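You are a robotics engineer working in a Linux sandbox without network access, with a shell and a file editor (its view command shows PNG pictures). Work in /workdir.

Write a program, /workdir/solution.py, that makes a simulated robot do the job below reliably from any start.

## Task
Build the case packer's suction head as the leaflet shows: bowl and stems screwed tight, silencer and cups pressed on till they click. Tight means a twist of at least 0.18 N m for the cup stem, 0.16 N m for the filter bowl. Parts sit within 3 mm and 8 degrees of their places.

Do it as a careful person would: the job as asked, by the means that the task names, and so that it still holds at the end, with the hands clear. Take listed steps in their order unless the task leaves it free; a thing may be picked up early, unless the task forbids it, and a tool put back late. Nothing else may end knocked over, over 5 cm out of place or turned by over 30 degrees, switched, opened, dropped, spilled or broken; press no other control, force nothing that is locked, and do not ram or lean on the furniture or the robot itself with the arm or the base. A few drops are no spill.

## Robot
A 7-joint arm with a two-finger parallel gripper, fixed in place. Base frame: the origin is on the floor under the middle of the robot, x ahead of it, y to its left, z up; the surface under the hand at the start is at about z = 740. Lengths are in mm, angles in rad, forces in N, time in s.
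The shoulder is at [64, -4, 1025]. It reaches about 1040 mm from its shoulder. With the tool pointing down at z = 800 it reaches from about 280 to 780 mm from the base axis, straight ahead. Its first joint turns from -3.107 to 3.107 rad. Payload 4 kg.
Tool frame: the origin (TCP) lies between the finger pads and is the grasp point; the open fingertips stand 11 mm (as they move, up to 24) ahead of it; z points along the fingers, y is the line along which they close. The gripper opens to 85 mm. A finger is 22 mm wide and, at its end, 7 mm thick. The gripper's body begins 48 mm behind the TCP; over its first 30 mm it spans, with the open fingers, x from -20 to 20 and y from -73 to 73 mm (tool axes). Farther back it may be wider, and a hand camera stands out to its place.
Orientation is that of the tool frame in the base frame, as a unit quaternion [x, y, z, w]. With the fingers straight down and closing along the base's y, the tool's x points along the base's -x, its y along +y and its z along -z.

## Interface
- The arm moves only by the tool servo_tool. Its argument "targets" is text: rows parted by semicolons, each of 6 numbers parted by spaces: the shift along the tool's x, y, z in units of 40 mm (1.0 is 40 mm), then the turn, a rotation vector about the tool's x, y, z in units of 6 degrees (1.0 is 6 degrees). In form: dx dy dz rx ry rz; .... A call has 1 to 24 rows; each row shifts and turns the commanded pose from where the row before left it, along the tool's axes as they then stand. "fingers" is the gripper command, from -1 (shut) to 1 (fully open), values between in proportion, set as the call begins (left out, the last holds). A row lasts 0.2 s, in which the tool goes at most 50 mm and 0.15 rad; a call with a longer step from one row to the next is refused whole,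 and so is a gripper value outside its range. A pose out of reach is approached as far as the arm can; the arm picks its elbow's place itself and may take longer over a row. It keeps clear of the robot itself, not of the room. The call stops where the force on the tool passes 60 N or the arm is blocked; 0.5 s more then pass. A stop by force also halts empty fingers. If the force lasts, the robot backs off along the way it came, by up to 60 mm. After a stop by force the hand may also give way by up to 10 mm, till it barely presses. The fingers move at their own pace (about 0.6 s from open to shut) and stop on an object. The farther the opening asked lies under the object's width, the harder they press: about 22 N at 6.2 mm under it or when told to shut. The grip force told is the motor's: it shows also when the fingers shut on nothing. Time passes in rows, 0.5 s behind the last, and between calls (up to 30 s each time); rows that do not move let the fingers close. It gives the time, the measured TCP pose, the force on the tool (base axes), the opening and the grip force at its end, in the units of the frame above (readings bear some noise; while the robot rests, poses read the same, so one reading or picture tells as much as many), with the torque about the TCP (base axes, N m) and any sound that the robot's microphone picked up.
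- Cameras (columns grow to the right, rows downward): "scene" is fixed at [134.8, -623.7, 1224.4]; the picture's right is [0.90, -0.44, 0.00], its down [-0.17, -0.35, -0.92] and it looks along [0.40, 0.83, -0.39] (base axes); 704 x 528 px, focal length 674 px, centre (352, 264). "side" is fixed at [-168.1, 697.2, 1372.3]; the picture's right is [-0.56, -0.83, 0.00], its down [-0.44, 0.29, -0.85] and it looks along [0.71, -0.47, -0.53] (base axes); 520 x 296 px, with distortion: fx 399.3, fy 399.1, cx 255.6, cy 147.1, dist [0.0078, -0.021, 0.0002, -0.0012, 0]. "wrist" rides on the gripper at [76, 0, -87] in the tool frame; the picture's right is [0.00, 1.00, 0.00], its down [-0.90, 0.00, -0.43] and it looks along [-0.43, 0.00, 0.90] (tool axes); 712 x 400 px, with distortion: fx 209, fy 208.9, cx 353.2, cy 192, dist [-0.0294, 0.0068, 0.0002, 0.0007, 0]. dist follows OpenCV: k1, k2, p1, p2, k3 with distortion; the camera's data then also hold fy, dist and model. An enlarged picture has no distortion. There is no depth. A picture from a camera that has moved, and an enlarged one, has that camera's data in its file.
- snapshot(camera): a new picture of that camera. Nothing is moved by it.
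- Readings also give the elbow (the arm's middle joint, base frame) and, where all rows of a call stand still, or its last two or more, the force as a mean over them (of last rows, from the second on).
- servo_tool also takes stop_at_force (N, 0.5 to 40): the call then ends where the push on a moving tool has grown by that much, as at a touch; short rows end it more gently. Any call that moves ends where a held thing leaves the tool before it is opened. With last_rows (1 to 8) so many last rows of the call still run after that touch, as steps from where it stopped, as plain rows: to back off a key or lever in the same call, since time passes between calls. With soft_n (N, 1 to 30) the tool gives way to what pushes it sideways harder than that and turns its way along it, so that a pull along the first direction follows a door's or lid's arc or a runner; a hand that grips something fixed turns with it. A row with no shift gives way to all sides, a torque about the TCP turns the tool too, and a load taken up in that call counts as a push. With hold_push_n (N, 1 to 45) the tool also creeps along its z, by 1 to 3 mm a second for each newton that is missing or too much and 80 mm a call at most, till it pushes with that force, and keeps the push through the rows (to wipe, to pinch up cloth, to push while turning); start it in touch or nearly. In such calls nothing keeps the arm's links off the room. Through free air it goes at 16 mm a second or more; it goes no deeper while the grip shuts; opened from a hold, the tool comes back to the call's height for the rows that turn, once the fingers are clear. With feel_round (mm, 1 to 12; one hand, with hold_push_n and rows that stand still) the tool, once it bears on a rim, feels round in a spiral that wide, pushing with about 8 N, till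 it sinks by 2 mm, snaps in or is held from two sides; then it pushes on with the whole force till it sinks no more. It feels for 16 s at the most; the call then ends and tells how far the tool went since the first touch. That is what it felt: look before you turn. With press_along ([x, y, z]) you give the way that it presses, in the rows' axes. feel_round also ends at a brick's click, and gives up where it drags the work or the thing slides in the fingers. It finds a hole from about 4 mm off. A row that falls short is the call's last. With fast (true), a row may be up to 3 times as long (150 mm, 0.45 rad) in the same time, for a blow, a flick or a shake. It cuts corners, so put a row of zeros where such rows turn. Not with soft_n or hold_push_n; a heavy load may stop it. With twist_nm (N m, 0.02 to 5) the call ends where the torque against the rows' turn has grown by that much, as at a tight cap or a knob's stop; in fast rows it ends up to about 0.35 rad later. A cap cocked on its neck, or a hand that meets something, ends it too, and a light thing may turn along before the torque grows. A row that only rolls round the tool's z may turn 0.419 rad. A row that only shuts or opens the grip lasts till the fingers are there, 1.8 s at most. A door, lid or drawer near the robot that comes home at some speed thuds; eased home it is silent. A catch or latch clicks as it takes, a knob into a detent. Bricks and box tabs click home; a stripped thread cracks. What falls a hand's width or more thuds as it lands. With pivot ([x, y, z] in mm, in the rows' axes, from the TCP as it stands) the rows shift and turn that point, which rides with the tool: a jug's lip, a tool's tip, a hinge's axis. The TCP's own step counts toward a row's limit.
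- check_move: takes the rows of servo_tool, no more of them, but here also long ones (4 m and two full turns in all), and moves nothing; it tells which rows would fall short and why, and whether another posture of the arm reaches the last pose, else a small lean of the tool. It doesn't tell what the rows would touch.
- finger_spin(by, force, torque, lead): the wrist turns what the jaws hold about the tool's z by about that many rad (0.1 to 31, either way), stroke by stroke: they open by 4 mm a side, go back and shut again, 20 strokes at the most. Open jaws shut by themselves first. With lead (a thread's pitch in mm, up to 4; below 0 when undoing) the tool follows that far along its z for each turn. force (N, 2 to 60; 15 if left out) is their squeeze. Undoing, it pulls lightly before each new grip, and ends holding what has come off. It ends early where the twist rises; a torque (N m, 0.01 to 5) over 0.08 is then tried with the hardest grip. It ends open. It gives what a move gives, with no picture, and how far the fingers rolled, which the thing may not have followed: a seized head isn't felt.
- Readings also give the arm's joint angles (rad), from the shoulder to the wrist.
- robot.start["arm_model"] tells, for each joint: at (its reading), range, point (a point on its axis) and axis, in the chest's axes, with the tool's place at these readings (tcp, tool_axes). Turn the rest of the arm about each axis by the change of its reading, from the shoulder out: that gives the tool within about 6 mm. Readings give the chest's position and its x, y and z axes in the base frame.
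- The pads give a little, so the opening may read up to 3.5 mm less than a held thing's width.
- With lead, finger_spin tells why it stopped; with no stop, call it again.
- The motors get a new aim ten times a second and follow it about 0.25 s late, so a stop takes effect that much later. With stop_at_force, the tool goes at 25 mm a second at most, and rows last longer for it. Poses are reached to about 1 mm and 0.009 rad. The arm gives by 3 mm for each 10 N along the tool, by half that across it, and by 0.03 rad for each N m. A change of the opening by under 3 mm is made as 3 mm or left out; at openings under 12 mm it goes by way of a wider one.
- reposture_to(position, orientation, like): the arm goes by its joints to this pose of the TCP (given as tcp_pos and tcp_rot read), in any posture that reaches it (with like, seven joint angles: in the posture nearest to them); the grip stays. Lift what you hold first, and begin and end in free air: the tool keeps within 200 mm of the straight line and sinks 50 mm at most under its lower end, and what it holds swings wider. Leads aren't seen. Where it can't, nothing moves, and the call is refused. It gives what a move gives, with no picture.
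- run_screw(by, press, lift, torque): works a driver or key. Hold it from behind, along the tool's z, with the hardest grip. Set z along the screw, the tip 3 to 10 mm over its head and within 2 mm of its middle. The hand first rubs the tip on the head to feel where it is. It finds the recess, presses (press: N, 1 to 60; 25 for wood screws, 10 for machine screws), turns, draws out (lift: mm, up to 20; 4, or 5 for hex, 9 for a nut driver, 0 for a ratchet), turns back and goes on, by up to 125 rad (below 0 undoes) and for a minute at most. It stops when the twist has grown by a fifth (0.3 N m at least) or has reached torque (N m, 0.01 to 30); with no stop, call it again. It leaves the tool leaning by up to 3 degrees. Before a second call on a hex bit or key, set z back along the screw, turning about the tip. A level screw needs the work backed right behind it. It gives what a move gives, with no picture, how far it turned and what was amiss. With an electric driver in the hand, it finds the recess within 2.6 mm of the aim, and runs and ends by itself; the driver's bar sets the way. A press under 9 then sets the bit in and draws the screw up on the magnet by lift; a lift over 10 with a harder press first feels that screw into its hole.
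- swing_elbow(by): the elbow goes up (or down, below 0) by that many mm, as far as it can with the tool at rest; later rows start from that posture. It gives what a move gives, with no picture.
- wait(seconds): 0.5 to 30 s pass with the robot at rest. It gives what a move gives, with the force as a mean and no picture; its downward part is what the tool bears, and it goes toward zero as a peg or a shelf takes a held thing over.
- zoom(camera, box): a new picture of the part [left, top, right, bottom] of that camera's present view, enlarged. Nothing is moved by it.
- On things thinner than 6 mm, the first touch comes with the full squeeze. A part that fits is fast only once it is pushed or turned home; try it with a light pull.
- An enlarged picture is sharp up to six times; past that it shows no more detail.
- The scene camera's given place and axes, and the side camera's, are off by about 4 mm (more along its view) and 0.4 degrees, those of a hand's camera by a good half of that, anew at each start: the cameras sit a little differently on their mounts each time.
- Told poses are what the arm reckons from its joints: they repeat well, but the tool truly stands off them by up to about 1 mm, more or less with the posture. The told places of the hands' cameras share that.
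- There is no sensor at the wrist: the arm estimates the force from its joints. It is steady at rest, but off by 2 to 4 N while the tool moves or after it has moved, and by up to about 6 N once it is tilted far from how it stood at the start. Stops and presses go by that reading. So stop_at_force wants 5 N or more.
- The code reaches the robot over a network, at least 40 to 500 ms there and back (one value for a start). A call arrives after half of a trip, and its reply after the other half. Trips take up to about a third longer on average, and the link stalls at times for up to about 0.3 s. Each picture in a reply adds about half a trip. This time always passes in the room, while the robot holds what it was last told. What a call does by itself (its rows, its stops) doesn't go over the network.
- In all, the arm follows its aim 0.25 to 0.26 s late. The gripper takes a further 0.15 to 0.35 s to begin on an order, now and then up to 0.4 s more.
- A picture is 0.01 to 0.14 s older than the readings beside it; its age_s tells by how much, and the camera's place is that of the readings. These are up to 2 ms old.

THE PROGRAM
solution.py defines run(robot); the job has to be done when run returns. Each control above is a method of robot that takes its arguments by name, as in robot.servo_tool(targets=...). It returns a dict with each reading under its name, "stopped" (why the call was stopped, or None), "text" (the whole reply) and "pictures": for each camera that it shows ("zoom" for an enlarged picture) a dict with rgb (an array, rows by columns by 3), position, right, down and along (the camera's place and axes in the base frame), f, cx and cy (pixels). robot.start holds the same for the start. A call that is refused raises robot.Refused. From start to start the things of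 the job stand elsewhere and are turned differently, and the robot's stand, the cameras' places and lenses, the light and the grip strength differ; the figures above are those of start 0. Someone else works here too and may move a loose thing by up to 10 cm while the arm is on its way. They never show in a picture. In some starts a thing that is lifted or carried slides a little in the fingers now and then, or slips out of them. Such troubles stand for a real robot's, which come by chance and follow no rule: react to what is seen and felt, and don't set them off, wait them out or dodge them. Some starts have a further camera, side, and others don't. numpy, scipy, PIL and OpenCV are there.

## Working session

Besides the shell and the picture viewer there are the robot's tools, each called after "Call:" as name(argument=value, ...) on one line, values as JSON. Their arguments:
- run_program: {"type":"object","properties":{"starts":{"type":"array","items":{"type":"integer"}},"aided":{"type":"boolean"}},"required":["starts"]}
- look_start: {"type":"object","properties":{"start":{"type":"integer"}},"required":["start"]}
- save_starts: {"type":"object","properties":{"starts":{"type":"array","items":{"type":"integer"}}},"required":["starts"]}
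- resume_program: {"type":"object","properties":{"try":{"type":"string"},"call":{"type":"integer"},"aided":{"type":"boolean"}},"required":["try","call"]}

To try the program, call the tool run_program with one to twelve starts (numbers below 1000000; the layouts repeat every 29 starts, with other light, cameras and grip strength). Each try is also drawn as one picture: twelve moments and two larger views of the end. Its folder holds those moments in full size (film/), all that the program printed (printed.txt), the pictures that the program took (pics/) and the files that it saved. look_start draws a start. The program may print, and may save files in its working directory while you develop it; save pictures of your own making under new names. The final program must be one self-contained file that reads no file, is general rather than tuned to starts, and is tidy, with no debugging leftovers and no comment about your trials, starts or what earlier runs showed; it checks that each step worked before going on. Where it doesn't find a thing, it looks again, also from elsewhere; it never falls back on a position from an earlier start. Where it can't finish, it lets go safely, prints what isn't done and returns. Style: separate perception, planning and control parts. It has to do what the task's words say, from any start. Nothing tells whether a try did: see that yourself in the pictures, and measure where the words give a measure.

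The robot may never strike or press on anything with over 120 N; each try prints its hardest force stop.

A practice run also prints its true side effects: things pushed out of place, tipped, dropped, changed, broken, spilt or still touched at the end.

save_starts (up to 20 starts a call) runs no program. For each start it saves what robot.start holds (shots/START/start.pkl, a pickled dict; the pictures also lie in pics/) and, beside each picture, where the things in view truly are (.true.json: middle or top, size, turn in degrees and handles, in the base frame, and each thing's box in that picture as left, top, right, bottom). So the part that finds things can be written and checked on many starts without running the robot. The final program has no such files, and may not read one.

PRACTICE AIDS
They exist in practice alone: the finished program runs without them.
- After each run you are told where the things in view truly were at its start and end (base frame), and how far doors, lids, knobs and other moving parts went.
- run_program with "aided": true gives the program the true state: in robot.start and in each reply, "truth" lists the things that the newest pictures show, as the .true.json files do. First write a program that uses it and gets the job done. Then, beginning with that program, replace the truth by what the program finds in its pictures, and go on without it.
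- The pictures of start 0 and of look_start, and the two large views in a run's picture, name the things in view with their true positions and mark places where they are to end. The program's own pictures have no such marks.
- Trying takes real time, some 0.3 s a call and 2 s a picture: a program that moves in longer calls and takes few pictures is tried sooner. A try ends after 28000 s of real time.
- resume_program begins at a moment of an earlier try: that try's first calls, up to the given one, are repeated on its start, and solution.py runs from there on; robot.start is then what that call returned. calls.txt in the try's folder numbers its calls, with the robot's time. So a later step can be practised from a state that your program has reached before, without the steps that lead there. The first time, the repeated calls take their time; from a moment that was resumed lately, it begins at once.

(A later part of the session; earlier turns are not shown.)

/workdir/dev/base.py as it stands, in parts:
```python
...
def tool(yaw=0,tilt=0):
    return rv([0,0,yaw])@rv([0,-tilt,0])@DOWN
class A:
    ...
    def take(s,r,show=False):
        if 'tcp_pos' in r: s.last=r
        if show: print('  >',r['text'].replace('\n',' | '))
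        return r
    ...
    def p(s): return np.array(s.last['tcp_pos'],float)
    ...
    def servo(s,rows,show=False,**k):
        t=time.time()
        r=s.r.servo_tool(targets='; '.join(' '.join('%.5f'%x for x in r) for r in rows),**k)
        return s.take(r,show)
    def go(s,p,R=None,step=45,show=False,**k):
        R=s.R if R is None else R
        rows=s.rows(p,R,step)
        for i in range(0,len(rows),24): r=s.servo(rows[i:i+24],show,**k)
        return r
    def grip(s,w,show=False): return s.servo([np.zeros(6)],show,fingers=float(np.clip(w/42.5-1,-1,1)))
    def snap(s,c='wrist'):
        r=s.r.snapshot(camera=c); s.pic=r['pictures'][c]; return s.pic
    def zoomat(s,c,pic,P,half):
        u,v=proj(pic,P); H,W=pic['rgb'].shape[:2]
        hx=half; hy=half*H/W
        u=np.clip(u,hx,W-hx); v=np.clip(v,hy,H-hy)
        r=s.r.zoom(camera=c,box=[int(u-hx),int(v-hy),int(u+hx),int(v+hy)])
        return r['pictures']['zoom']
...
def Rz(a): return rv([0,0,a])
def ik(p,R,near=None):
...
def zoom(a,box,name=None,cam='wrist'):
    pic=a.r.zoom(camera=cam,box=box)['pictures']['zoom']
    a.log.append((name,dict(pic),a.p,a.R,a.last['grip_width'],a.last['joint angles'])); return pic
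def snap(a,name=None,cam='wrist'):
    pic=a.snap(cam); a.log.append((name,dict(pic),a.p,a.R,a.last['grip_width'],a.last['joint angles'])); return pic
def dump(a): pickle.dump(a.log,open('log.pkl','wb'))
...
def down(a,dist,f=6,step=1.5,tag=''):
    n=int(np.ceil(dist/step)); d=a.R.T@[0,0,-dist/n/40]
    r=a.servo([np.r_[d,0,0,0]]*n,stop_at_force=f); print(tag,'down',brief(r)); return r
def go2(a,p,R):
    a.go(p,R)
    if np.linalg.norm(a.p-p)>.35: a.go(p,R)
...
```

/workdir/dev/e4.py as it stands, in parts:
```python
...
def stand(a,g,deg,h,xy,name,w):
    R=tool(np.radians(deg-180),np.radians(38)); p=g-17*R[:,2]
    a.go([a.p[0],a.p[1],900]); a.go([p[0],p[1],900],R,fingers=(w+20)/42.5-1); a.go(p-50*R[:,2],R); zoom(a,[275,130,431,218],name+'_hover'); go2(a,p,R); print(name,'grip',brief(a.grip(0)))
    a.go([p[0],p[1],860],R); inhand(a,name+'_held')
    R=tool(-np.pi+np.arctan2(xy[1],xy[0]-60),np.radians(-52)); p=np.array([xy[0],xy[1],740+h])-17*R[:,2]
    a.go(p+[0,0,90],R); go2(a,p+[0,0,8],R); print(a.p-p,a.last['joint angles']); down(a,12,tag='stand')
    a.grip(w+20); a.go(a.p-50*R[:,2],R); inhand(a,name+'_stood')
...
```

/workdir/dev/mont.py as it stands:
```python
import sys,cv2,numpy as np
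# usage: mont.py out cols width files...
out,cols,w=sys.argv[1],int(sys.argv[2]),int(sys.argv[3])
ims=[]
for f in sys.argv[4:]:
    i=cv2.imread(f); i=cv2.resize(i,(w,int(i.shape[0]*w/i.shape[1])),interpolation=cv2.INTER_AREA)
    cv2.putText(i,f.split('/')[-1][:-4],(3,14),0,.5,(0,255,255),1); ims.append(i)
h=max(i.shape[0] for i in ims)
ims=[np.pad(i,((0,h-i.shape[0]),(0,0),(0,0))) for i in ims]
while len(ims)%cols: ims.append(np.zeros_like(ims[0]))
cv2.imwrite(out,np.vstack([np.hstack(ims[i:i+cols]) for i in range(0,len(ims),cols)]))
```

View /tmp/a.png

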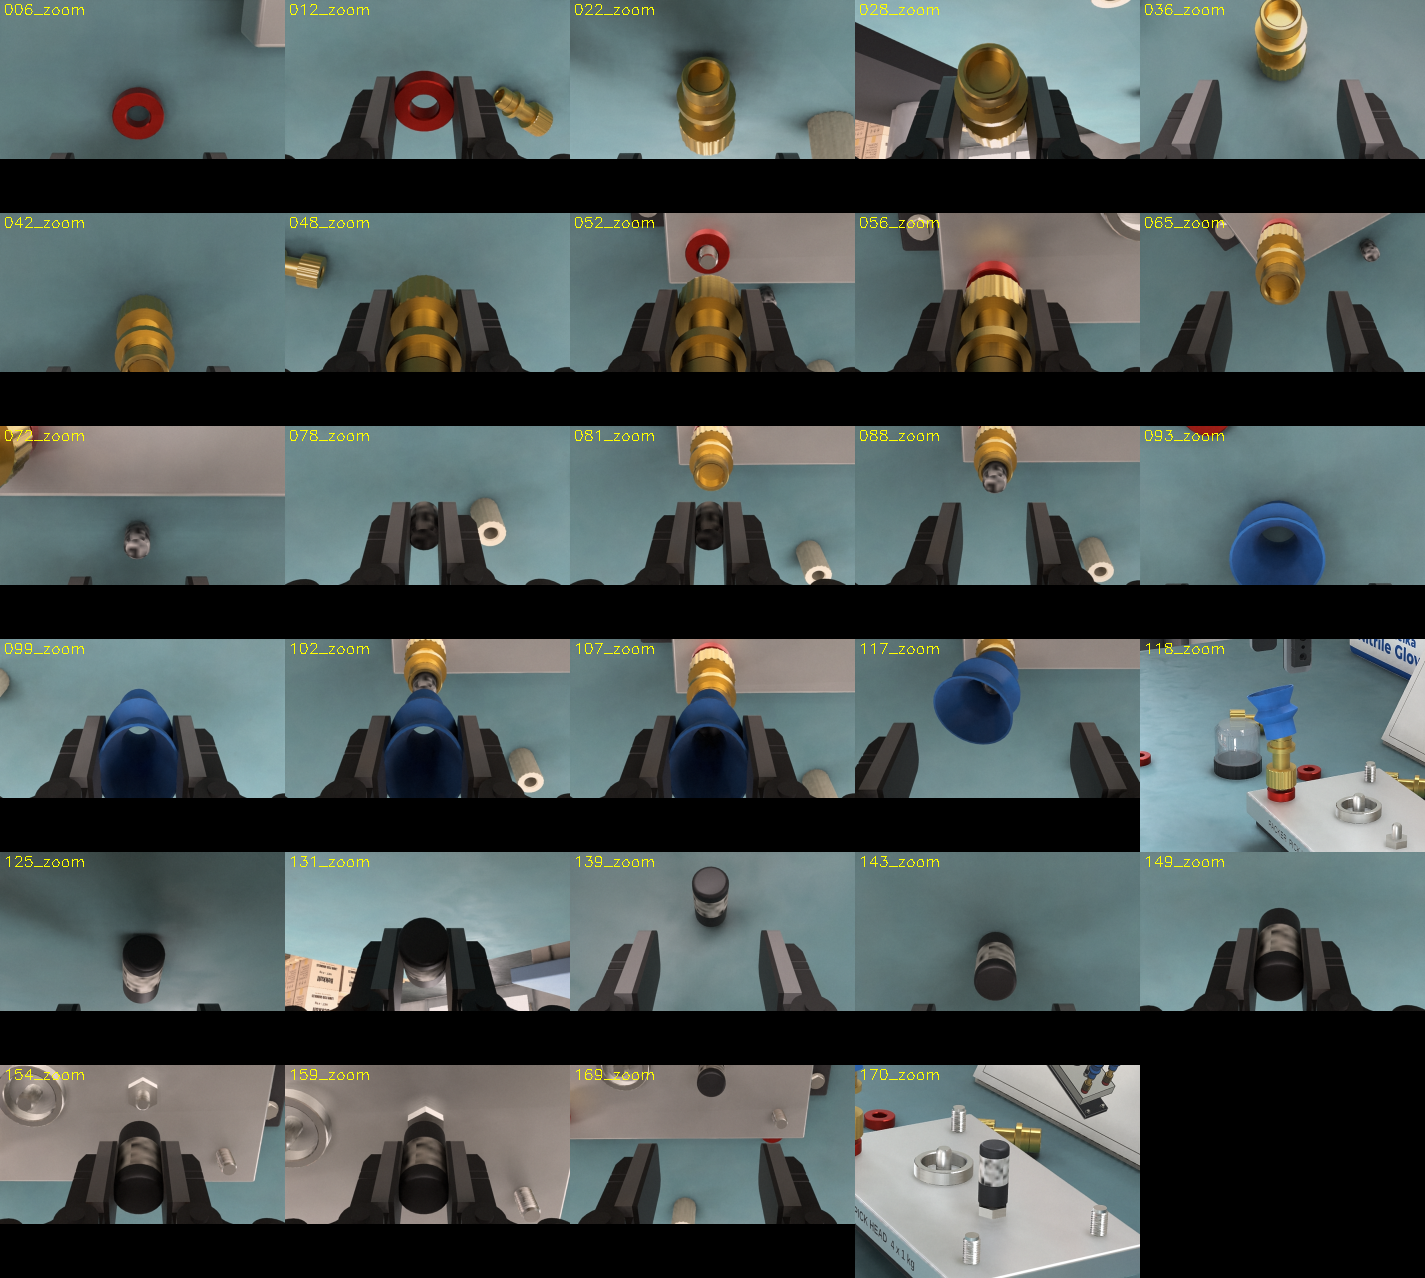

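```bash
cd /workdir
awk '$2>58 && $2<66' runs/006_start0/calls.txt; awk '$2>193 && $2<205' runs/006_start0/calls.txt | tr '\n' ';'
cat >> dev/base.py <<'E'
def brief(r):
    t=r['text'].split('\n')
    s=' | '.join(l[:70] for l in t if not l.startswith(('elbow','chest','joint','tcp_rot','mean')))
    for x,y in (('contact_force','F'),('wrist_torque','T'),('tcp_pos: ',''),('grip_width','w'),('grasp_force','g'),('clock: ','')): s=s.replace(x,y)
    return s
E
cat > dev/e5.py <<'E'
PL=np.array([594.0,201.3,788]); RP=Rz(np.radians(90.15))
def at(x,y,z): return PL+RP@[x,y,z]
def inhand(a,name): return zoom(a,[265,165,441,264],name)
def pick(a,xy,z,w,R,name,shut=0):
    a.go([a.p[0],a.p[1],900]); a.go([xy[0],xy[1],900],R,fingers=(w+20)/42.5-1); a.go([xy[0],xy[1],z+50],R)
    go2(a,[xy[0],xy[1],z],R); print(name,'grip',brief(a.grip(shut))); a.go([xy[0],xy[1],900],R); inhand(a,name+'_held')
def run(robot):
    a=A(robot); M=tool(-np.pi); S=at(88,43,0); a.take(robot.wait(seconds=.5))
    roll=lambda s,n,dz=0:[[0,0,dz/40,0,0,s*3.9]]*n
    for k in range(9):
        n=int((2.6+a.last['joint angles'][6])/.408)
        r=a.servo(roll(1,n,.09),twist_nm=.3); print('turn',n,brief(r),r['joint angles'][6])
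        a.grip(36); 
        if r['stopped']: break
        n=int((2.6-a.last['joint angles'][6])/.408); a.servo(roll(-1,n)); a.grip(0)
    t=time.time(); r=a.take(robot.finger_spin(by=6,force=20,torque=0.3,lead=1.5)); print('spin',time.time()-t,brief(r))
    a.go([a.p[0],a.p[1],890]); inhand(a,'stem_done'); a.go(a.p,tool(-np.pi+1.5*np.sign(a.last['joint angles'][6]))); a.go(a.p,M)
    pick(a,[495,246],772,12,M,'strainer')
    go2(a,S+[0,0,32+58+4],M); down(a,18,tag='strainer'); a.grip(26); a.go(S+[0,0,130],M); inhand(a,'strainer_done')
    pick(a,[454,76],787,40,M,'cup',36)
    go2(a,S+[0,0,47+58+35],M); inhand(a,'cup_over'); go2(a,S+[0,0,47+58+6],M); down(a,22,tag='cup'); inhand(a,'cup_on')
    for k in range(4): print('push',brief(a.servo([[0,0,3/40,0,0,0],[0]*6,[0]*6])))
    a.grip(60); a.go(S+[0,0,150],M); inhand(a,'cup_done')
    sc=robot.start['pictures'].get('scene') or a.snap('scene'); a.zoomat('scene',sc,S+[0,0,45],75)
    a.grip(28); go2(a,S+[0,0,125],M); down(a,30,tag='press')
    for k in range(6): print('push',brief(a.servo([[0,0,2/40,0,0,0],[0]*6,[0]*6])))
    a.go(S+[0,0,150],M); a.zoomat('scene',sc,S+[0,0,45],75)
    dump(a)
E
cat dev/base.py dev/e5.py > solution.py
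```

```text
43 58.2 s servo_tool
44 59.0 s servo_tool
45 61.2 s servo_tool
46 61.4 s zoom
47 61.6 s check_move
48 62.5 s servo_tool
49 63.9 s servo_tool
50 65.1 s servo_tool
134 194.9 s servo_tool;135 195.1 s zoom;136 196.4 s servo_tool;137 197.6 s servo_tool;138 198.8 s servo_tool;139 200.1 s servo_tool;140 201.3 s servo_tool;141 202.6 s servo_tool;142 203.8 s servo_tool;
```

Call:
resume_program(try="runs/006_start0", call=46)

```text
start 0: the program ran to its end; ended at 209 s after 83 calls; force stops 0; side effects: none; picture: runs/007_start0/film.png
truly, at the start (base frame, mm): spacer ring middle [504.0, 530.0, 744.0], turned 94.0 degrees; dust strainer middle [684.0, -193.0, 749.0], turned 37.0 degrees; spacer ring middle [644.0, 424.0, 744.0], turned -30.0 degrees; dust strainer middle [495.0, 246.0, 749.0], turned 87.0 degrees; spacer ring middle [485.0, 349.0, 744.0], turned 152.0 degrees; dust strainer middle [611.0, -22.0, 749.0], turned 66.0 degrees; spacer ring middle [512.0, 106.0, 744.0], turned 154.0 degrees; filter element middle [416.0, 195.0, 758.0], turned 39.0 degrees; cup stem middle [704.0, 335.0, 752.0], turned 56.0 degrees; suction cup middle [375.0, -112.0, 759.0], turned 160.0 degrees; cup stem middle [644.0, 561.0, 752.0], turned 69.0 degrees; suction cup middle [680.0, -5.0, 759.0], turned 104.0 degrees; cup stem middle [385.0, 266.0, 752.0], turned 145.0 degrees; suction cup middle [454.0, 76.0, 759.0], turned 177.0 degrees; cup stem middle [407.0, 518.0, 752.0], turned 166.0 degrees; suction cup middle [739.0, -75.0, 759.0], turned -21.0 degrees
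truly, at the end (base frame, mm): spacer ring middle [504.0, 530.0, 744.0], turned 94.0 degrees; dust strainer middle [684.0, -193.0, 749.0], turned 37.0 degrees; spacer ring middle [644.0, 424.0, 744.0], turned -30.0 degrees; dust strainer middle [551.0, 288.0, 847.0], turned 85.0 degrees; spacer ring middle [552.0, 288.0, 792.0], turned 151.0 degrees; dust strainer middle [611.0, -22.0, 749.0], turned 66.0 degrees; spacer ring middle [512.0, 106.0, 744.0], turned 154.0 degrees; dust strainer middle [687.0, 149.0, 749.0], turned -135.0 degrees; filter element middle [416.0, 195.0, 758.0], turned 39.0 degrees; cup stem middle [704.0, 335.0, 752.0], turned 56.0 degrees; suction cup middle [375.0, -112.0, 759.0], turned 160.0 degrees; cup stem middle [644.0, 561.0, 752.0], turned 69.0 degrees; suction cup middle [680.0, -5.0, 759.0], turned 104.0 degrees; cup stem middle [552.0, 288.0, 821.0], turned 130.0 degrees; suction cup middle [552.0, 288.0, 853.0], turned 180.0 degrees; cup stem middle [407.0, 518.0, 752.0], turned 166.0 degrees
0.1] | T: [-0.05, 0.09, 0.03] | w: 24.8 | g: 21.7 -1.084
turn 9 105.0 | [551.7, 288.3, 826.5] | F: [-0.3, -4.3, -1.2] | T: [0.02, -0.35, -0.01] | w: 24.8 | g: 21.7 -1.082
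turn 9 114.1 | [551.4, 288.4, 825.3] | F: [1.8, -4.0, 0.0] | T: [0.06, 0.28, -0.04] | w: 24.8 | g: 21.5 -1.084
turn 9 124.0 | [551.8, 287.8, 824.4] | F: [3.3, -1.9, -0.1] | T: [-0.15, 0.06, 0.01] | w: 24.8 | g: 21.6 -1.079
turn 9 131.9 | [551.6, 290.0, 824.8] | F: [0.4, -0.1, -0.8] | T: [0.1, -0.01, 0.09] | w: 24.8 | g: 22.4 | stopped in row 3: the torque grew by the amount asked; the commanded p 0.663
spin 13.73348331451416 147.9 | [552.1, 289.4, 824.2] | F: [0.5, 0.2, -0.7] | T: [-0.06, 0.19, 0.03] | w: 37.5 | g: 0.1 | fingers rolled: 0.75 | strokes: 2 | stopped: the twist at the wrist rose to the torque asked for
strainer grip 159.1 | [494.7, 246.0, 771.8] | F: [-0.7, -0.8, -0.3] | T: [0.13, -0.1, -0.14] | w: 12.0 | g: 22.2
strainer down 165.2 | [551.4, 288.9, 870.4] | F: [0.5, -0.2, 1.4] | T: [-0.09, -0.09, 0.11] | w: 12.0 | g: 21.5 | stopped in row 11: the force on the tool changed by as much as was ask
cup grip 174.5 | [454.2, 75.7, 787.7] | F: [-1.0, 0.2, 1.0] | T: [0.07, -0.33, 0.06] | w: 36.5 | g: 1.4
cup down 184.3 | [551.8, 289.3, 879.7] | F: [-1.3, -0.6, 3.2] | T: [-0.09, -0.2, 0.08] | w: 38.0 | g: 4.4
push 185.7 | [551.1, 289.3, 876.0] | F: [-0.3, -0.6, 3.3] | T: [0.03, 0.15, 0.04] | w: 37.5 | g: 3.2
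push 187.0 | [551.3, 289.2, 872.6] | F: [0.5, -1.1, 3.9] | T: [0.18, 0.17, 0.01] | w: 37.5 | g: 2.9
push 188.2 | [550.7, 288.7, 869.3] | F: [0.1, -1.1, 3.8] | T: [0.17, 0.18, -0.09] | w: 37.5 | g: 3.6
push 189.4 | [551.0, 289.3, 866.0] | F: [0.1, -0.6, 3.3] | T: [0.01, 0.03, -0.18] | w: 37.5 | g: 3.2
press down 199.7 | [550.2, 289.1, 896.6] | F: [-0.9, -0.1, 0.3] | T: [-0.1, -0.03, 0.29] | w: 28.5 | g: 0.0 | stopped in row 15: the force on the tool changed by as much as was ask
push 201.0 | [550.3, 289.3, 896.5] | F: [-1.4, -0.1, 2.7] | T: [-0.16, -0.02, 0.27] | w: 28.5 | g: 0.1
push 202.2 | [550.3, 289.5, 896.5] | F: [-2.0, -0.5, 5.8] | T: [-0.23, 0.02, 0.25] | w: 28.5 | g: 0.1
push 203.4 | [550.6, 289.7, 896.5] | F: [-3.9, -0.9, 9.3] | T: [-0.21, 0.1, 0.32] | w: 28.5 | g: 0.9
push 204.7 | [550.6, 289.7, 896.5] | F: [-2.6, -0.8, 11.8] | T: [-0.21, 0.09, 0.31] | w: 28.8 | g: 0.6
push 205.9 | [550.7, 289.8, 896.4] | F: [-4.3, -0.9, 14.3] | T: [-0.22, 0.15, 0.27] | w: 28.8 | g: 1.5
push 207.7 | [550.8, 289.7, 896.4] | F: [-5.1, -1.3, 18.9] | T: [-0.4, 0.2, 0.31] | w: 28.8 | g: 3.8
```

```bash
cd /workdir; d=$(ls -d runs/* | tail -1); cat $d/printed.txt | cut -c1-300 | head -50; tail -1 $d/calls.txt; python3 dev/mont.py /tmp/a.png 5 285 $(ls $d/pics/*zoom.png | tail -9)
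```

```text
turn 6 65.6 | [551.6, 289.2, 830.2] | F: [2.6, -1.2, -1.0] | T: [0.27, 0.09, 0.0] | w: 24.8 | g: 21.9 -2.29
turn 8 76.4 | [551.6, 288.0, 829.0] | F: [-0.5, -2.4, -0.1] | T: [-0.07, -0.1, 0.07] | w: 24.8 | g: 22.1 -1.075
turn 9 85.5 | [551.9, 287.6, 828.5] | F: [2.1, -4.3, -0.2] | T: [-0.01, 0.0, 0.06] | w: 24.8 | g: 22.4 -1.084
turn 9 95.5 | [551.5, 288.4, 827.7] | F: [1.3, -2.8, 0.1] | T: [-0.05, 0.09, 0.03] | w: 24.8 | g: 21.7 -1.084
turn 9 105.0 | [551.7, 288.3, 826.5] | F: [-0.3, -4.3, -1.2] | T: [0.02, -0.35, -0.01] | w: 24.8 | g: 21.7 -1.082
turn 9 114.1 | [551.4, 288.4, 825.3] | F: [1.8, -4.0, 0.0] | T: [0.06, 0.28, -0.04] | w: 24.8 | g: 21.5 -1.084
turn 9 124.0 | [551.8, 287.8, 824.4] | F: [3.3, -1.9, -0.1] | T: [-0.15, 0.06, 0.01] | w: 24.8 | g: 21.6 -1.079
turn 9 131.9 | [551.6, 290.0, 824.8] | F: [0.4, -0.1, -0.8] | T: [0.1, -0.01, 0.09] | w: 24.8 | g: 22.4 | stopped in row 3: the torque grew by the amount asked; the commanded p 0.663
spin 13.73348331451416 147.9 | [552.1, 289.4, 824.2] | F: [0.5, 0.2, -0.7] | T: [-0.06, 0.19, 0.03] | w: 37.5 | g: 0.1 | fingers rolled: 0.75 | strokes: 2 | stopped: the twist at the wrist rose to the torque asked for
strainer grip 159.1 | [494.7, 246.0, 771.8] | F: [-0.7, -0.8, -0.3] | T: [0.13, -0.1, -0.14] | w: 12.0 | g: 22.2
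strainer down 165.2 | [551.4, 288.9, 870.4] | F: [0.5, -0.2, 1.4] | T: [-0.09, -0.09, 0.11] | w: 12.0 | g: 21.5 | stopped in row 11: the force on the tool changed by as much as was ask
cup grip 174.5 | [454.2, 75.7, 787.7] | F: [-1.0, 0.2, 1.0] | T: [0.07, -0.33, 0.06] | w: 36.5 | g: 1.4
cup down 184.3 | [551.8, 289.3, 879.7] | F: [-1.3, -0.6, 3.2] | T: [-0.09, -0.2, 0.08] | w: 38.0 | g: 4.4
push 185.7 | [551.1, 289.3, 876.0] | F: [-0.3, -0.6, 3.3] | T: [0.03, 0.15, 0.04] | w: 37.5 | g: 3.2
push 187.0 | [551.3, 289.2, 872.6] | F: [0.5, -1.1, 3.9] | T: [0.18, 0.17, 0.01] | w: 37.5 | g: 2.9
push 188.2 | [550.7, 288.7, 869.3] | F: [0.1, -1.1, 3.8] | T: [0.17, 0.18, -0.09] | w: 37.5 | g: 3.6
push 189.4 | [551.0, 289.3, 866.0] | F: [0.1, -0.6, 3.3] | T: [0.01, 0.03, -0.18] | w: 37.5 | g: 3.2
press down 199.7 | [550.2, 289.1, 896.6] | F: [-0.9, -0.1, 0.3] | T: [-0.1, -0.03, 0.29] | w: 28.5 | g: 0.0 | stopped in row 15: the force on the tool changed by as much as was ask
push 201.0 | [550.3, 289.3, 896.5] | F: [-1.4, -0.1, 2.7] | T: [-0.16, -0.02, 0.27] | w: 28.5 | g: 0.1
push 202.2 | [550.3, 289.5, 896.5] | F: [-2.0, -0.5, 5.8] | T: [-0.23, 0.02, 0.25] | w: 28.5 | g: 0.1
push 203.4 | [550.6, 289.7, 896.5] | F: [-3.9, -0.9, 9.3] | T: [-0.21, 0.1, 0.32] | w: 28.5 | g: 0.9
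push 204.7 | [550.6, 289.7, 896.5] | F: [-2.6, -0.8, 11.8] | T: [-0.21, 0.09, 0.31] | w: 28.8 | g: 0.6
push 205.9 | [550.7, 289.8, 896.4] | F: [-4.3, -0.9, 14.3] | T: [-0.22, 0.15, 0.27] | w: 28.8 | g: 1.5
push 207.7 | [550.8, 289.7, 896.4] | F: [-5.1, -1.3, 18.9] | T: [-0.4, 0.2, 0.31] | w: 28.8 | g: 3.8
129 208.8 s zoom
```

View /tmp/a.png

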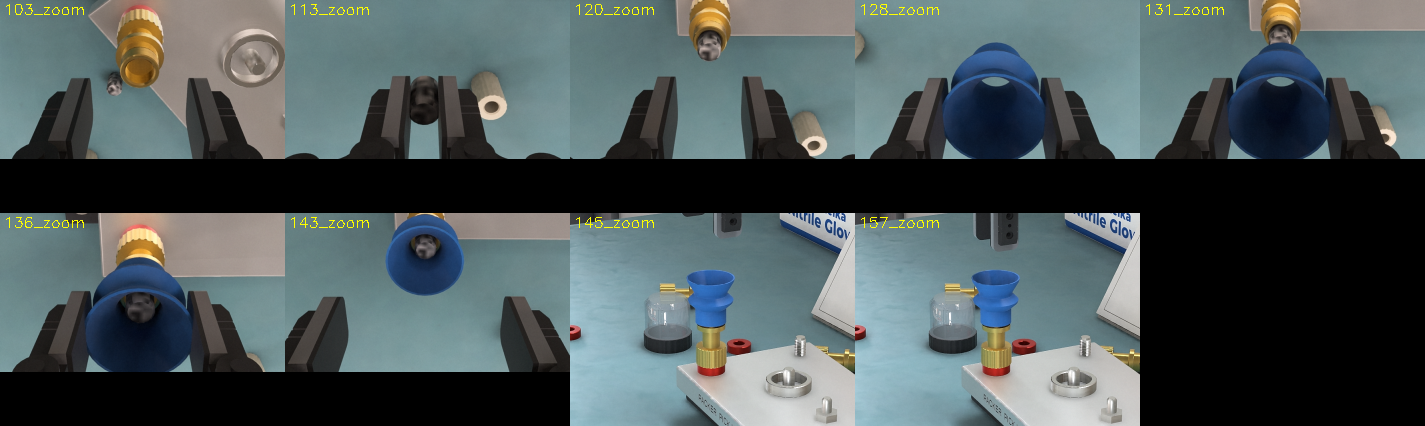

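```bash
cd /workdir
tail -5 runs/007_start0/calls.txt; grep -n finger_spin runs/007_start0/calls.txt
cat > dev/e6.py <<'E'
PL=np.array([594.0,201.3,788]); RP=Rz(np.radians(90.15))
def at(x,y,z): return PL+RP@[x,y,z]
def run(robot):
    a=A(robot); M=tool(-np.pi); S=at(88,43,0); a.take(robot.wait(seconds=.5))
    for k in range(8):
        r=a.servo([[0,0,2/40,0,0,0],[0]*6,[0]*6]); print('push',brief(r),[k for k in r if 'ound' in k])
    a.go(S+[0,0,190],M); sc=a.snap('scene'); a.zoomat('scene',sc,S+[0,0,45],58)
    roll=lambda s,n,dz=0:[[0,0,dz/40,0,0,s*3.9]]*n
    def J(t): print(t,a.last['clock'],a.last['joint angles'],round(float(np.arctan2(-a.R[1,0],-a.R[0,0])),2),a.last["joints allow a turn about the tool's z of"],a.last['stopped'])
    J('0')
    for s,n in((1,3),(1,3),(-1,6),(-1,3),(-1,3),(1,12),(-1,12),(1,6)):
        a.servo(roll(s,n)); J((s,n))
    for p,R in (([500,-300,950],tool(-np.pi)),([500,-300,950],tool(-np.pi+1,.6)),([500,-300,950],tool(-np.pi-1.5,.6)),([700,-500,900],tool(-np.pi-.6,-.7)),([500,0,950],tool(-np.pi))):
        a.go(p,R); J(np.round(ik(p,R),2)); print(np.round(a.p-p,1))
E
cat dev/base.py dev/e6.py > solution.py
```

```text
125 204.7 s servo_tool
126 205.9 s servo_tool
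127 207.7 s servo_tool
128 208.6 s servo_tool
129 208.8 s zoom
78:78 147.9 s finger_spin
```

Call:
resume_program(try="runs/007_start0", call=127)

```text
start 0: the program ran to its end; ended at 259 s after 25 calls; force stops 0; side effects: none; picture: runs/008_start0/film.png
truly, at the start (base frame, mm): spacer ring middle [504.0, 530.0, 744.0], turned 94.0 degrees; dust strainer middle [684.0, -193.0, 749.0], turned 37.0 degrees; spacer ring middle [644.0, 424.0, 744.0], turned -30.0 degrees; dust strainer middle [495.0, 246.0, 749.0], turned 87.0 degrees; spacer ring middle [485.0, 349.0, 744.0], turned 152.0 degrees; dust strainer middle [611.0, -22.0, 749.0], turned 66.0 degrees; spacer ring middle [512.0, 106.0, 744.0], turned 154.0 degrees; filter element middle [416.0, 195.0, 758.0], turned 39.0 degrees; cup stem middle [704.0, 335.0, 752.0], turned 56.0 degrees; suction cup middle [375.0, -112.0, 759.0], turned 160.0 degrees; cup stem middle [644.0, 561.0, 752.0], turned 69.0 degrees; suction cup middle [680.0, -5.0, 759.0], turned 104.0 degrees; cup stem middle [385.0, 266.0, 752.0], turned 145.0 degrees; suction cup middle [454.0, 76.0, 759.0], turned 177.0 degrees; cup stem middle [407.0, 518.0, 752.0], turned 166.0 degrees; suction cup middle [739.0, -75.0, 759.0], turned -21.0 degrees
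truly, at the end (base frame, mm): spacer ring middle [504.0, 530.0, 744.0], turned 94.0 degrees; dust strainer middle [684.0, -193.0, 749.0], turned 37.0 degrees; spacer ring middle [644.0, 424.0, 744.0], turned -30.0 degrees; dust strainer middle [551.0, 288.0, 847.0], turned 85.0 degrees; spacer ring middle [552.0, 288.0, 792.0], turned 151.0 degrees; dust strainer middle [611.0, -22.0, 749.0], turned 66.0 degrees; spacer ring middle [512.0, 106.0, 744.0], turned 154.0 degrees; dust strainer middle [687.0, 149.0, 749.0], turned -135.0 degrees; filter element middle [416.0, 195.0, 758.0], turned 39.0 degrees; cup stem middle [704.0, 335.0, 752.0], turned 56.0 degrees; suction cup middle [375.0, -112.0, 759.0], turned 160.0 degrees; cup stem middle [644.0, 561.0, 752.0], turned 69.0 degrees; suction cup middle [680.0, -5.0, 759.0], turned 104.0 degrees; cup stem middle [552.0, 288.0, 821.0], turned 130.0 degrees; suction cup middle [552.0, 288.0, 853.0], turned -180.0 degrees; cup stem middle [407.0, 518.0, 752.0], turned 166.0 degrees
push 210.0 | [551.0, 289.3, 896.3] | F: [-4.8, -1.7, 21.5] | T: [-0.43, 0.21, 0.32] | w: 29.2 | g: 4.9 []
push 211.2 | [551.0, 289.2, 896.3] | F: [-5.4, -2.4, 24.4] | T: [-0.45, 0.27, 0.32] | w: 29.5 | g: 4.8 []
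push 212.5 | [551.1, 289.2, 896.2] | F: [-6.4, -2.6, 27.6] | T: [-0.58, 0.23, 0.36] | w: 29.5 | g: 5.0 []
push 213.8 | [551.1, 289.3, 896.2] | F: [-7.6, -3.2, 30.6] | T: [-0.57, 0.29, 0.29] | w: 30.0 | g: 5.8 []
push 215.0 | [551.0, 289.3, 896.2] | F: [-8.7, -4.1, 34.1] | T: [-0.6, 0.3, 0.32] | w: 30.0 | g: 5.7 []
push 216.2 | [551.0, 289.4, 896.1] | F: [-9.1, -4.2, 36.4] | T: [-0.65, 0.35, 0.23] | w: 30.0 | g: 6.5 []
push 217.5 | [551.0, 289.5, 896.1] | F: [-10.0, -4.8, 40.0] | T: [-0.77, 0.37, 0.26] | w: 30.5 | g: 7.3 []
push 218.7 | [551.0, 289.7, 896.0] | F: [-10.4, -5.0, 42.8] | T: [-0.81, 0.38, 0.27] | w: 30.8 | g: 7.3 []
0 219.9 [0.342, 0.728, -0.37, 1.148, 0.243, 1.311, -0.684] -3.14 [2.967, -4.189] stopped in row 2: the held thing left the tool; the commanded pose is now the measured one
(1, 3) 221.8 [0.805, 0.733, 0.569, 1.173, -0.386, 1.344, -1.491] 1.92 [1.745, -5.236] None
(1, 3) 223.4 [1.068, 0.976, 1.34, 1.19, -0.939, 1.609, -2.386] 0.69 [0.698, -6.283] None
(-1, 6) 225.8 [0.29, 0.749, -0.487, 1.145, 0.328, 1.326, -0.737] -3.13 [2.967, -4.189] None
(-1, 3) 227.4 [0.035, 1.03, -1.325, 1.14, 0.976, 1.592, 0.119] -1.91 [4.189, -2.967] None
(-1, 3) 229.2 [0.026, 1.126, -1.515, 1.134, 1.133, 1.705, 1.281] -0.68 [5.411, -1.745] None
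(1, 12) 233.8 [1.059, 0.955, 1.297, 1.189, -0.908, 1.585, -2.4] 0.7 [0.698, -6.283] None
(-1, 12) 238.5 [0.058, 0.965, -1.183, 1.138, 0.859, 1.525, 1.401] -0.68 [5.411, -1.745] None
(1, 6) 240.8 [0.843, 0.747, 0.66, 1.18, -0.452, 1.36, -0.223] 3.14 [3.142, -4.014] None
[-0.6   0.6   0.    1.33 -0.    1.21  0.6 ] 245.0 [-0.215, 0.667, 0.689, 1.337, -0.421, 1.281, 0.923] -3.13 [4.363, -3.142] None
[4.3 0.8 2.9]
[-0.28  0.71  0.    1.32  0.59  1.35  1.08] 248.4 [0.066, 0.775, 0.667, 1.326, 0.155, 1.239, 1.407] -2.14 [5.411, -1.92] None
[ 0.2 -1.3  0.8]
[-0.81  0.97  0.    0.79 -0.38  1.85 -0.71] 251.3 [-0.447, 1.072, 0.131, 0.546, 0.147, 2.047, 0.469] 3.03 [3.665, -2.618] None
[-0.6  0.4  0.9]
[-0.68  0.92  0.    1.13 -0.14  0.4   0.19] 254.8 [-0.677, 0.916, 0.016, 1.127, -0.166, 0.405, 0.213] 2.54 [3.84, -3.665] None
[ 0.2  0.5 -0.3]
[ 0.    0.4   0.    1.67 -0.    1.07  0.  ] 258.8 [-0.049, 0.401, -0.056, 1.677, 0.023, 1.056, -0.019] 3.14 [4.189, -4.189] None
[ 0.2 -1.4  0.2]
```

```bash
cd /workdir; d=$(ls -d runs/* | tail -1); cat $d/printed.txt | cut -c1-220 | head -50; python3 dev/mont.py /tmp/a.png 1 600 $(ls $d/pics/*zoom.png | tail -1)
```

```text
push 210.0 | [551.0, 289.3, 896.3] | F: [-4.8, -1.7, 21.5] | T: [-0.43, 0.21, 0.32] | w: 29.2 | g: 4.9 []
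push 211.2 | [551.0, 289.2, 896.3] | F: [-5.4, -2.4, 24.4] | T: [-0.45, 0.27, 0.32] | w: 29.5 | g: 4.8 []
push 212.5 | [551.1, 289.2, 896.2] | F: [-6.4, -2.6, 27.6] | T: [-0.58, 0.23, 0.36] | w: 29.5 | g: 5.0 []
push 213.8 | [551.1, 289.3, 896.2] | F: [-7.6, -3.2, 30.6] | T: [-0.57, 0.29, 0.29] | w: 30.0 | g: 5.8 []
push 215.0 | [551.0, 289.3, 896.2] | F: [-8.7, -4.1, 34.1] | T: [-0.6, 0.3, 0.32] | w: 30.0 | g: 5.7 []
push 216.2 | [551.0, 289.4, 896.1] | F: [-9.1, -4.2, 36.4] | T: [-0.65, 0.35, 0.23] | w: 30.0 | g: 6.5 []
push 217.5 | [551.0, 289.5, 896.1] | F: [-10.0, -4.8, 40.0] | T: [-0.77, 0.37, 0.26] | w: 30.5 | g: 7.3 []
push 218.7 | [551.0, 289.7, 896.0] | F: [-10.4, -5.0, 42.8] | T: [-0.81, 0.38, 0.27] | w: 30.8 | g: 7.3 []
0 219.9 [0.342, 0.728, -0.37, 1.148, 0.243, 1.311, -0.684] -3.14 [2.967, -4.189] stopped in row 2: the held thing left the tool; the commanded pose is now the measured one
(1, 3) 221.8 [0.805, 0.733, 0.569, 1.173, -0.386, 1.344, -1.491] 1.92 [1.745, -5.236] None
(1, 3) 223.4 [1.068, 0.976, 1.34, 1.19, -0.939, 1.609, -2.386] 0.69 [0.698, -6.283] None
(-1, 6) 225.8 [0.29, 0.749, -0.487, 1.145, 0.328, 1.326, -0.737] -3.13 [2.967, -4.189] None
(-1, 3) 227.4 [0.035, 1.03, -1.325, 1.14, 0.976, 1.592, 0.119] -1.91 [4.189, -2.967] None
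(-1, 3) 229.2 [0.026, 1.126, -1.515, 1.134, 1.133, 1.705, 1.281] -0.68 [5.411, -1.745] None
(1, 12) 233.8 [1.059, 0.955, 1.297, 1.189, -0.908, 1.585, -2.4] 0.7 [0.698, -6.283] None
(-1, 12) 238.5 [0.058, 0.965, -1.183, 1.138, 0.859, 1.525, 1.401] -0.68 [5.411, -1.745] None
(1, 6) 240.8 [0.843, 0.747, 0.66, 1.18, -0.452, 1.36, -0.223] 3.14 [3.142, -4.014] None
[-0.6   0.6   0.    1.33 -0.    1.21  0.6 ] 245.0 [-0.215, 0.667, 0.689, 1.337, -0.421, 1.281, 0.923] -3.13 [4.363, -3.142] None
[4.3 0.8 2.9]
[-0.28  0.71  0.    1.32  0.59  1.35  1.08] 248.4 [0.066, 0.775, 0.667, 1.326, 0.155, 1.239, 1.407] -2.14 [5.411, -1.92] None
[ 0.2 -1.3  0.8]
[-0.81  0.97  0.    0.79 -0.38  1.85 -0.71] 251.3 [-0.447, 1.072, 0.131, 0.546, 0.147, 2.047, 0.469] 3.03 [3.665, -2.618] None
[-0.6  0.4  0.9]
[-0.68  0.92  0.    1.13 -0.14  0.4   0.19] 254.8 [-0.677, 0.916, 0.016, 1.127, -0.166, 0.405, 0.213] 2.54 [3.84, -3.665] None
[ 0.2  0.5 -0.3]
[ 0.    0.4   0.    1.67 -0.    1.07  0.  ] 258.8 [-0.049, 0.401, -0.056, 1.677, 0.023, 1.056, -0.019] 3.14 [4.189, -4.189] None
[ 0.2 -1.4  0.2]
```

View /tmp/a.png

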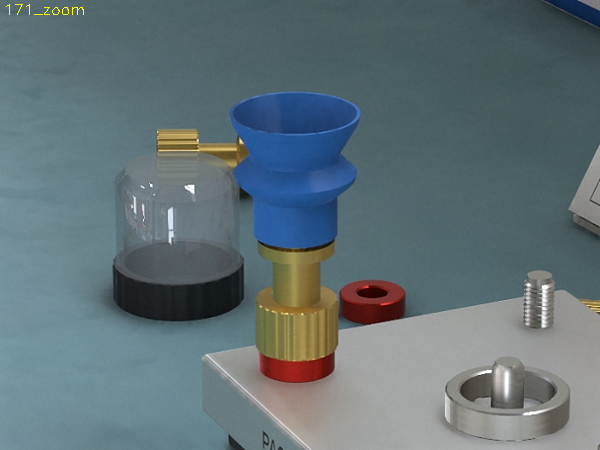

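```bash
cd /workdir
cat > dev/e7.py <<'E'
PL=np.array([594.0,201.3,788]); RP=Rz(np.radians(90.15))
def at(x,y,z): return PL+RP@[x,y,z]
def run(robot):
    a=A(robot); M=tool(-np.pi); S=at(88,43,0); a.take(robot.wait(seconds=.5)); Z=[0]*6
    print(a.servo([[0,0,-20/40,0,0,0]])['text'])
    a.go(S+[0,0,130],M); go2(a,S+[0,0,130],M); a.grip(26); down(a,30,tag='press')
    print('hold',brief(a.servo([Z]*16,hold_push_n=30,soft_n=2)))
    sc=a.snap('scene'); a.zoomat('scene',sc,S+[0,0,45],58)
    a.go(S+[0,0,140],M); a.go(S+[0,0,140],M); a.grip(55); go2(a,S+[0,0,72],M); print('grip',brief(a.grip(0)))
    for k in range(3): print('pull',brief(a.servo([[0,0,-2/40,0,0,0],Z,Z])))
    print('back',brief(a.servo([[0,0,6/40,0,0,0],Z,Z])))
    for k in range(6): print('push',brief(a.servo([[0,0,3/40,0,0,0],Z,Z])))
    a.zoomat('scene',sc,S+[0,0,45],58)
    for k in range(5): print('pull',brief(a.servo([[0,0,-6/40,0,0,0],Z,Z])))
E
cat dev/base.py dev/e7.py > solution.py
```

```text
(no output)
```

Call:
resume_program(try="runs/007_start0", call=127)

```text
start 0: the program ran to its end; ended at 246 s after 31 calls; force stops 0; side effects: pick cup2 is still touched; picture: runs/009_start0/film.png
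truly, at the start (base frame, mm): spacer ring middle [504.0, 530.0, 744.0], turned 94.0 degrees; dust strainer middle [684.0, -193.0, 749.0], turned 37.0 degrees; spacer ring middle [644.0, 424.0, 744.0], turned -30.0 degrees; dust strainer middle [495.0, 246.0, 749.0], turned 87.0 degrees; spacer ring middle [485.0, 349.0, 744.0], turned 152.0 degrees; dust strainer middle [611.0, -22.0, 749.0], turned 66.0 degrees; spacer ring middle [512.0, 106.0, 744.0], turned 154.0 degrees; filter element middle [416.0, 195.0, 758.0], turned 39.0 degrees; cup stem middle [704.0, 335.0, 752.0], turned 56.0 degrees; suction cup middle [375.0, -112.0, 759.0], turned 160.0 degrees; cup stem middle [644.0, 561.0, 752.0], turned 69.0 degrees; suction cup middle [680.0, -5.0, 759.0], turned 104.0 degrees; cup stem middle [385.0, 266.0, 752.0], turned 145.0 degrees; suction cup middle [454.0, 76.0, 759.0], turned 177.0 degrees; cup stem middle [407.0, 518.0, 752.0], turned 166.0 degrees; suction cup middle [739.0, -75.0, 759.0], turned -21.0 degrees
truly, at the end (base frame, mm): spacer ring middle [504.0, 530.0, 744.0], turned 94.0 degrees; dust strainer middle [684.0, -193.0, 749.0], turned 37.0 degrees; spacer ring middle [644.0, 424.0, 744.0], turned -30.0 degrees; spacer ring middle [552.0, 288.0, 792.0], turned 151.0 degrees; dust strainer middle [611.0, -22.0, 749.0], turned 66.0 degrees; spacer ring middle [512.0, 106.0, 744.0], turned 154.0 degrees; dust strainer middle [687.0, 149.0, 749.0], turned -135.0 degrees; filter element middle [416.0, 195.0, 758.0], turned 39.0 degrees; cup stem middle [704.0, 335.0, 752.0], turned 56.0 degrees; suction cup middle [375.0, -112.0, 759.0], turned 160.0 degrees; cup stem middle [644.0, 561.0, 752.0], turned 69.0 degrees; suction cup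 middle [680.0, -5.0, 759.0], turned 104.0 degrees; cup stem middle [552.0, 288.0, 821.0], turned 130.0 degrees; suction cup middle [551.0, 288.0, 869.0], turned -180.0 degrees; cup stem middle [407.0, 518.0, 752.0], turned 166.0 degrees; suction cup middle [739.0, -75.0, 759.0], turned -21.0 degrees
clock: 209.6
tcp_pos: [551.4, 288.6, 904.6]
tcp_rot: [1.0, -0.004, -0.001, -0.002]
contact_force: [-0.2, -0.9, -1.1]
wrist_torque: [0.11, -0.04, -0.06]
grip_width: 27.2
grasp_force: 0.0
joint angles: [0.34, 0.764, -0.367, 1.236, 0.265, 1.187, -0.719]
elbow: [335.1, 91.2, 1330.0]
joints allow a turn about the tool's z of: [3.142, -4.189]
chest position: [0.1, -0.2, 1024.6]
chest axes: [[1.0, 0.0, 0.0], [0.0, 1.0, 0.0], [0.0, 0.0, 1.0]]
press down 216.3 | [551.3, 288.8, 896.8] | F: [0.0, -1.0, 1.3] | T: [0.08, 0.05, -0.06] | w: 24.5 | g: 0.8 | stopped in row 18: the force on the tool changed by as much as was ask
hold 220.2 | [551.2, 290.4, 896.6] | F: [-1.1, -0.2, 30.3] | T: [0.07, 0.01, -0.03] | w: 26.5 | g: 4.0
grip 227.6 | [550.2, 289.2, 860.6] | F: [0.8, -0.2, 0.6] | T: [0.02, 0.08, 0.11] | w: 37.2 | g: 21.9
pull 228.8 | [550.2, 289.2, 860.6] | F: [1.6, 0.2, -4.3] | T: [0.04, 0.07, 0.11] | w: 37.2 | g: 21.5
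pull 230.0 | [550.2, 289.2, 860.6] | F: [1.9, 0.5, -10.4] | T: [0.01, 0.07, 0.12] | w: 37.2 | g: 22.1
pull 231.3 | [550.2, 289.2, 860.6] | F: [1.9, 0.4, -14.3] | T: [0.04, 0.04, 0.14] | w: 37.2 | g: 21.5
back 232.5 | [550.2, 289.2, 860.6] | F: [-0.5, -1.2, 0.4] | T: [-0.01, 0.15, 0.15] | w: 37.2 | g: 21.8
push 233.7 | [550.2, 289.2, 860.6] | F: [-1.5, -1.7, 4.7] | T: [-0.03, 0.16, 0.13] | w: 37.2 | g: 21.7
push 235.0 | [550.2, 289.2, 860.5] | F: [-2.7, -2.8, 9.2] | T: [-0.03, 0.2, 0.11] | w: 37.2 | g: 21.5
push 236.2 | [550.3, 289.3, 860.4] | F: [-4.6, -3.8, 13.7] | T: [-0.01, 0.12, 0.11] | w: 37.5 | g: 21.8
push 237.4 | [550.3, 289.3, 860.2] | F: [-6.2, -5.0, 18.5] | T: [-0.03, 0.09, 0.11] | w: 38.0 | g: 21.0
push 238.7 | [551.4, 289.5, 855.8] | F: [-5.4, -3.3, 14.5] | T: [-0.04, -0.22, 0.01] | w: 38.5 | g: 20.1
push 239.9 | [551.4, 289.5, 855.7] | F: [-6.3, -3.6, 19.0] | T: [-0.07, -0.14, 0.03] | w: 38.5 | g: 20.0
pull 241.4 | [551.4, 289.5, 855.7] | F: [-3.8, -1.6, 9.7] | T: [-0.02, -0.25, 0.02] | w: 38.0 | g: 20.2
pull 242.6 | [551.3, 289.4, 855.8] | F: [-0.4, 0.3, 1.5] | T: [0.04, -0.29, 0.0] | w: 38.0 | g: 20.4
pull 243.9 | [551.2, 289.4, 856.1] | F: [2.3, 1.6, -0.8] | T: [0.16, -0.29, -0.03] | w: 37.5 | g: 21.6
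pull 245.1 | [550.2, 288.8, 866.1] | F: [-0.5, -1.1, -0.7] | T: [0.27, 0.0, -0.1] | w: 37.5 | g: 21.1 | heard: pop
pull 246.3 | [550.2, 288.7, 872.5] | F: [-1.4, -0.4, -1.0] | T: [0.2, -0.1, -0.03] | w: 37.5 | g: 21.2
```

```bash
cd /workdir; d=$(ls -d runs/* | tail -1); cat $d/printed.txt | cut -c1-220 | head -22
```

```text
clock: 209.6
tcp_pos: [551.4, 288.6, 904.6]
tcp_rot: [1.0, -0.004, -0.001, -0.002]
contact_force: [-0.2, -0.9, -1.1]
wrist_torque: [0.11, -0.04, -0.06]
grip_width: 27.2
grasp_force: 0.0
joint angles: [0.34, 0.764, -0.367, 1.236, 0.265, 1.187, -0.719]
elbow: [335.1, 91.2, 1330.0]
joints allow a turn about the tool's z of: [3.142, -4.189]
chest position: [0.1, -0.2, 1024.6]
chest axes: [[1.0, 0.0, 0.0], [0.0, 1.0, 0.0], [0.0, 0.0, 1.0]]
press down 216.3 | [551.3, 288.8, 896.8] | F: [0.0, -1.0, 1.3] | T: [0.08, 0.05, -0.06] | w: 24.5 | g: 0.8 | stopped in row 18: the force on the tool changed by as much as was ask
hold 220.2 | [551.2, 290.4, 896.6] | F: [-1.1, -0.2, 30.3] | T: [0.07, 0.01, -0.03] | w: 26.5 | g: 4.0
grip 227.6 | [550.2, 289.2, 860.6] | F: [0.8, -0.2, 0.6] | T: [0.02, 0.08, 0.11] | w: 37.2 | g: 21.9
pull 228.8 | [550.2, 289.2, 860.6] | F: [1.6, 0.2, -4.3] | T: [0.04, 0.07, 0.11] | w: 37.2 | g: 21.5
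pull 230.0 | [550.2, 289.2, 860.6] | F: [1.9, 0.5, -10.4] | T: [0.01, 0.07, 0.12] | w: 37.2 | g: 22.1
pull 231.3 | [550.2, 289.2, 860.6] | F: [1.9, 0.4, -14.3] | T: [0.04, 0.04, 0.14] | w: 37.2 | g: 21.5
back 232.5 | [550.2, 289.2, 860.6] | F: [-0.5, -1.2, 0.4] | T: [-0.01, 0.15, 0.15] | w: 37.2 | g: 21.8
push 233.7 | [550.2, 289.2, 860.6] | F: [-1.5, -1.7, 4.7] | T: [-0.03, 0.16, 0.13] | w: 37.2 | g: 21.7
push 235.0 | [550.2, 289.2, 860.5] | F: [-2.7, -2.8, 9.2] | T: [-0.03, 0.2, 0.11] | w: 37.2 | g: 21.5
push 236.2 | [550.3, 289.3, 860.4] | F: [-4.6, -3.8, 13.7] | T: [-0.01, 0.12, 0.11] | w: 37.5 | g: 21.8
```

```bash
cd /workdir; sed -i "s/        if 'tcp_pos' in r: s.last=r/        if 'heard' in r['text']: print('   !!',r.get('clock'),r.get('heard'),r.get('contact_force'))\n        if 'tcp_pos' in r: s.last=r/; s/pic=a.r.zoom(camera=cam,box=box)\['pictures'\]/pic=a.take(a.r.zoom(camera=cam,box=box))['pictures']/" dev/base.py
python3 - <<'E'
s=open('/workdir/dev/e4.py').read()
s=s[:s.index('def run')]+'''def run(robot):
    a=A(robot); M=tool(-np.pi); S=at(88,43,0); Z=[0]*6; print(brief(robot.start)); print(brief(a.take(robot.wait(seconds=.5))))
    a.servo([[0,0,-20/40,0,0,0]]); a.go(S+[0,0,140],M); a.go(S+[0,0,140],M); a.grip(55); go2(a,S+[0,0,72],M); print('grip',brief(a.grip(0)))
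    for k in range(5): print('pull',brief(a.servo([[0,0,-2/40,0,0,0],Z,Z])))
    a.go(S+[0,0,92],M); print(brief(a.grip(36))); go2(a,S+[0,0,92],M)
    for k in range(10): print('on',brief(a.servo([[0,0,2.5/40,0,0,0],Z,Z])))
    a.grip(60); a.go(S+[0,0,130],M); go2(a,S+[0,0,130],M); a.grip(26); down(a,30,tag='press')
    for f in (5,10,15,20,30): print('hold',f,brief(a.servo([Z]*10,hold_push_n=f,soft_n=2)))
    a.go(S+[0,0,140],M); a.go(S+[0,0,170],M)
    ax=np.array([np.cos(np.radians(45)),np.sin(np.radians(45)),0]); a.go([560,-150,960],M)
    stand(a,np.array([598,-169.5,751])+2*ax,45,20,[560,-280],'silencer',20)
    pick(a,[560,-280],779,20,M,'silencer')
    N=at(-36,0,0); a.go([560,-100,940],M); a.go(N+[0,0,152],M)
    go2(a,N+[0,0,39+23],M); down(a,20,tag='sil')
    for f in (5,10,15,20,25): print('hold',f,brief(a.servo([Z]*10,hold_push_n=f,soft_n=2)))
    a.grip(40); a.go(N+[0,0,150],M); sc=a.snap('scene'); a.zoomat('scene',sc,N+[0,0,25],58)
'''
open('/workdir/dev/e8.py','w').write(s)
E
cat dev/base.py dev/e8.py > solution.py
```

```text
(no output)
```

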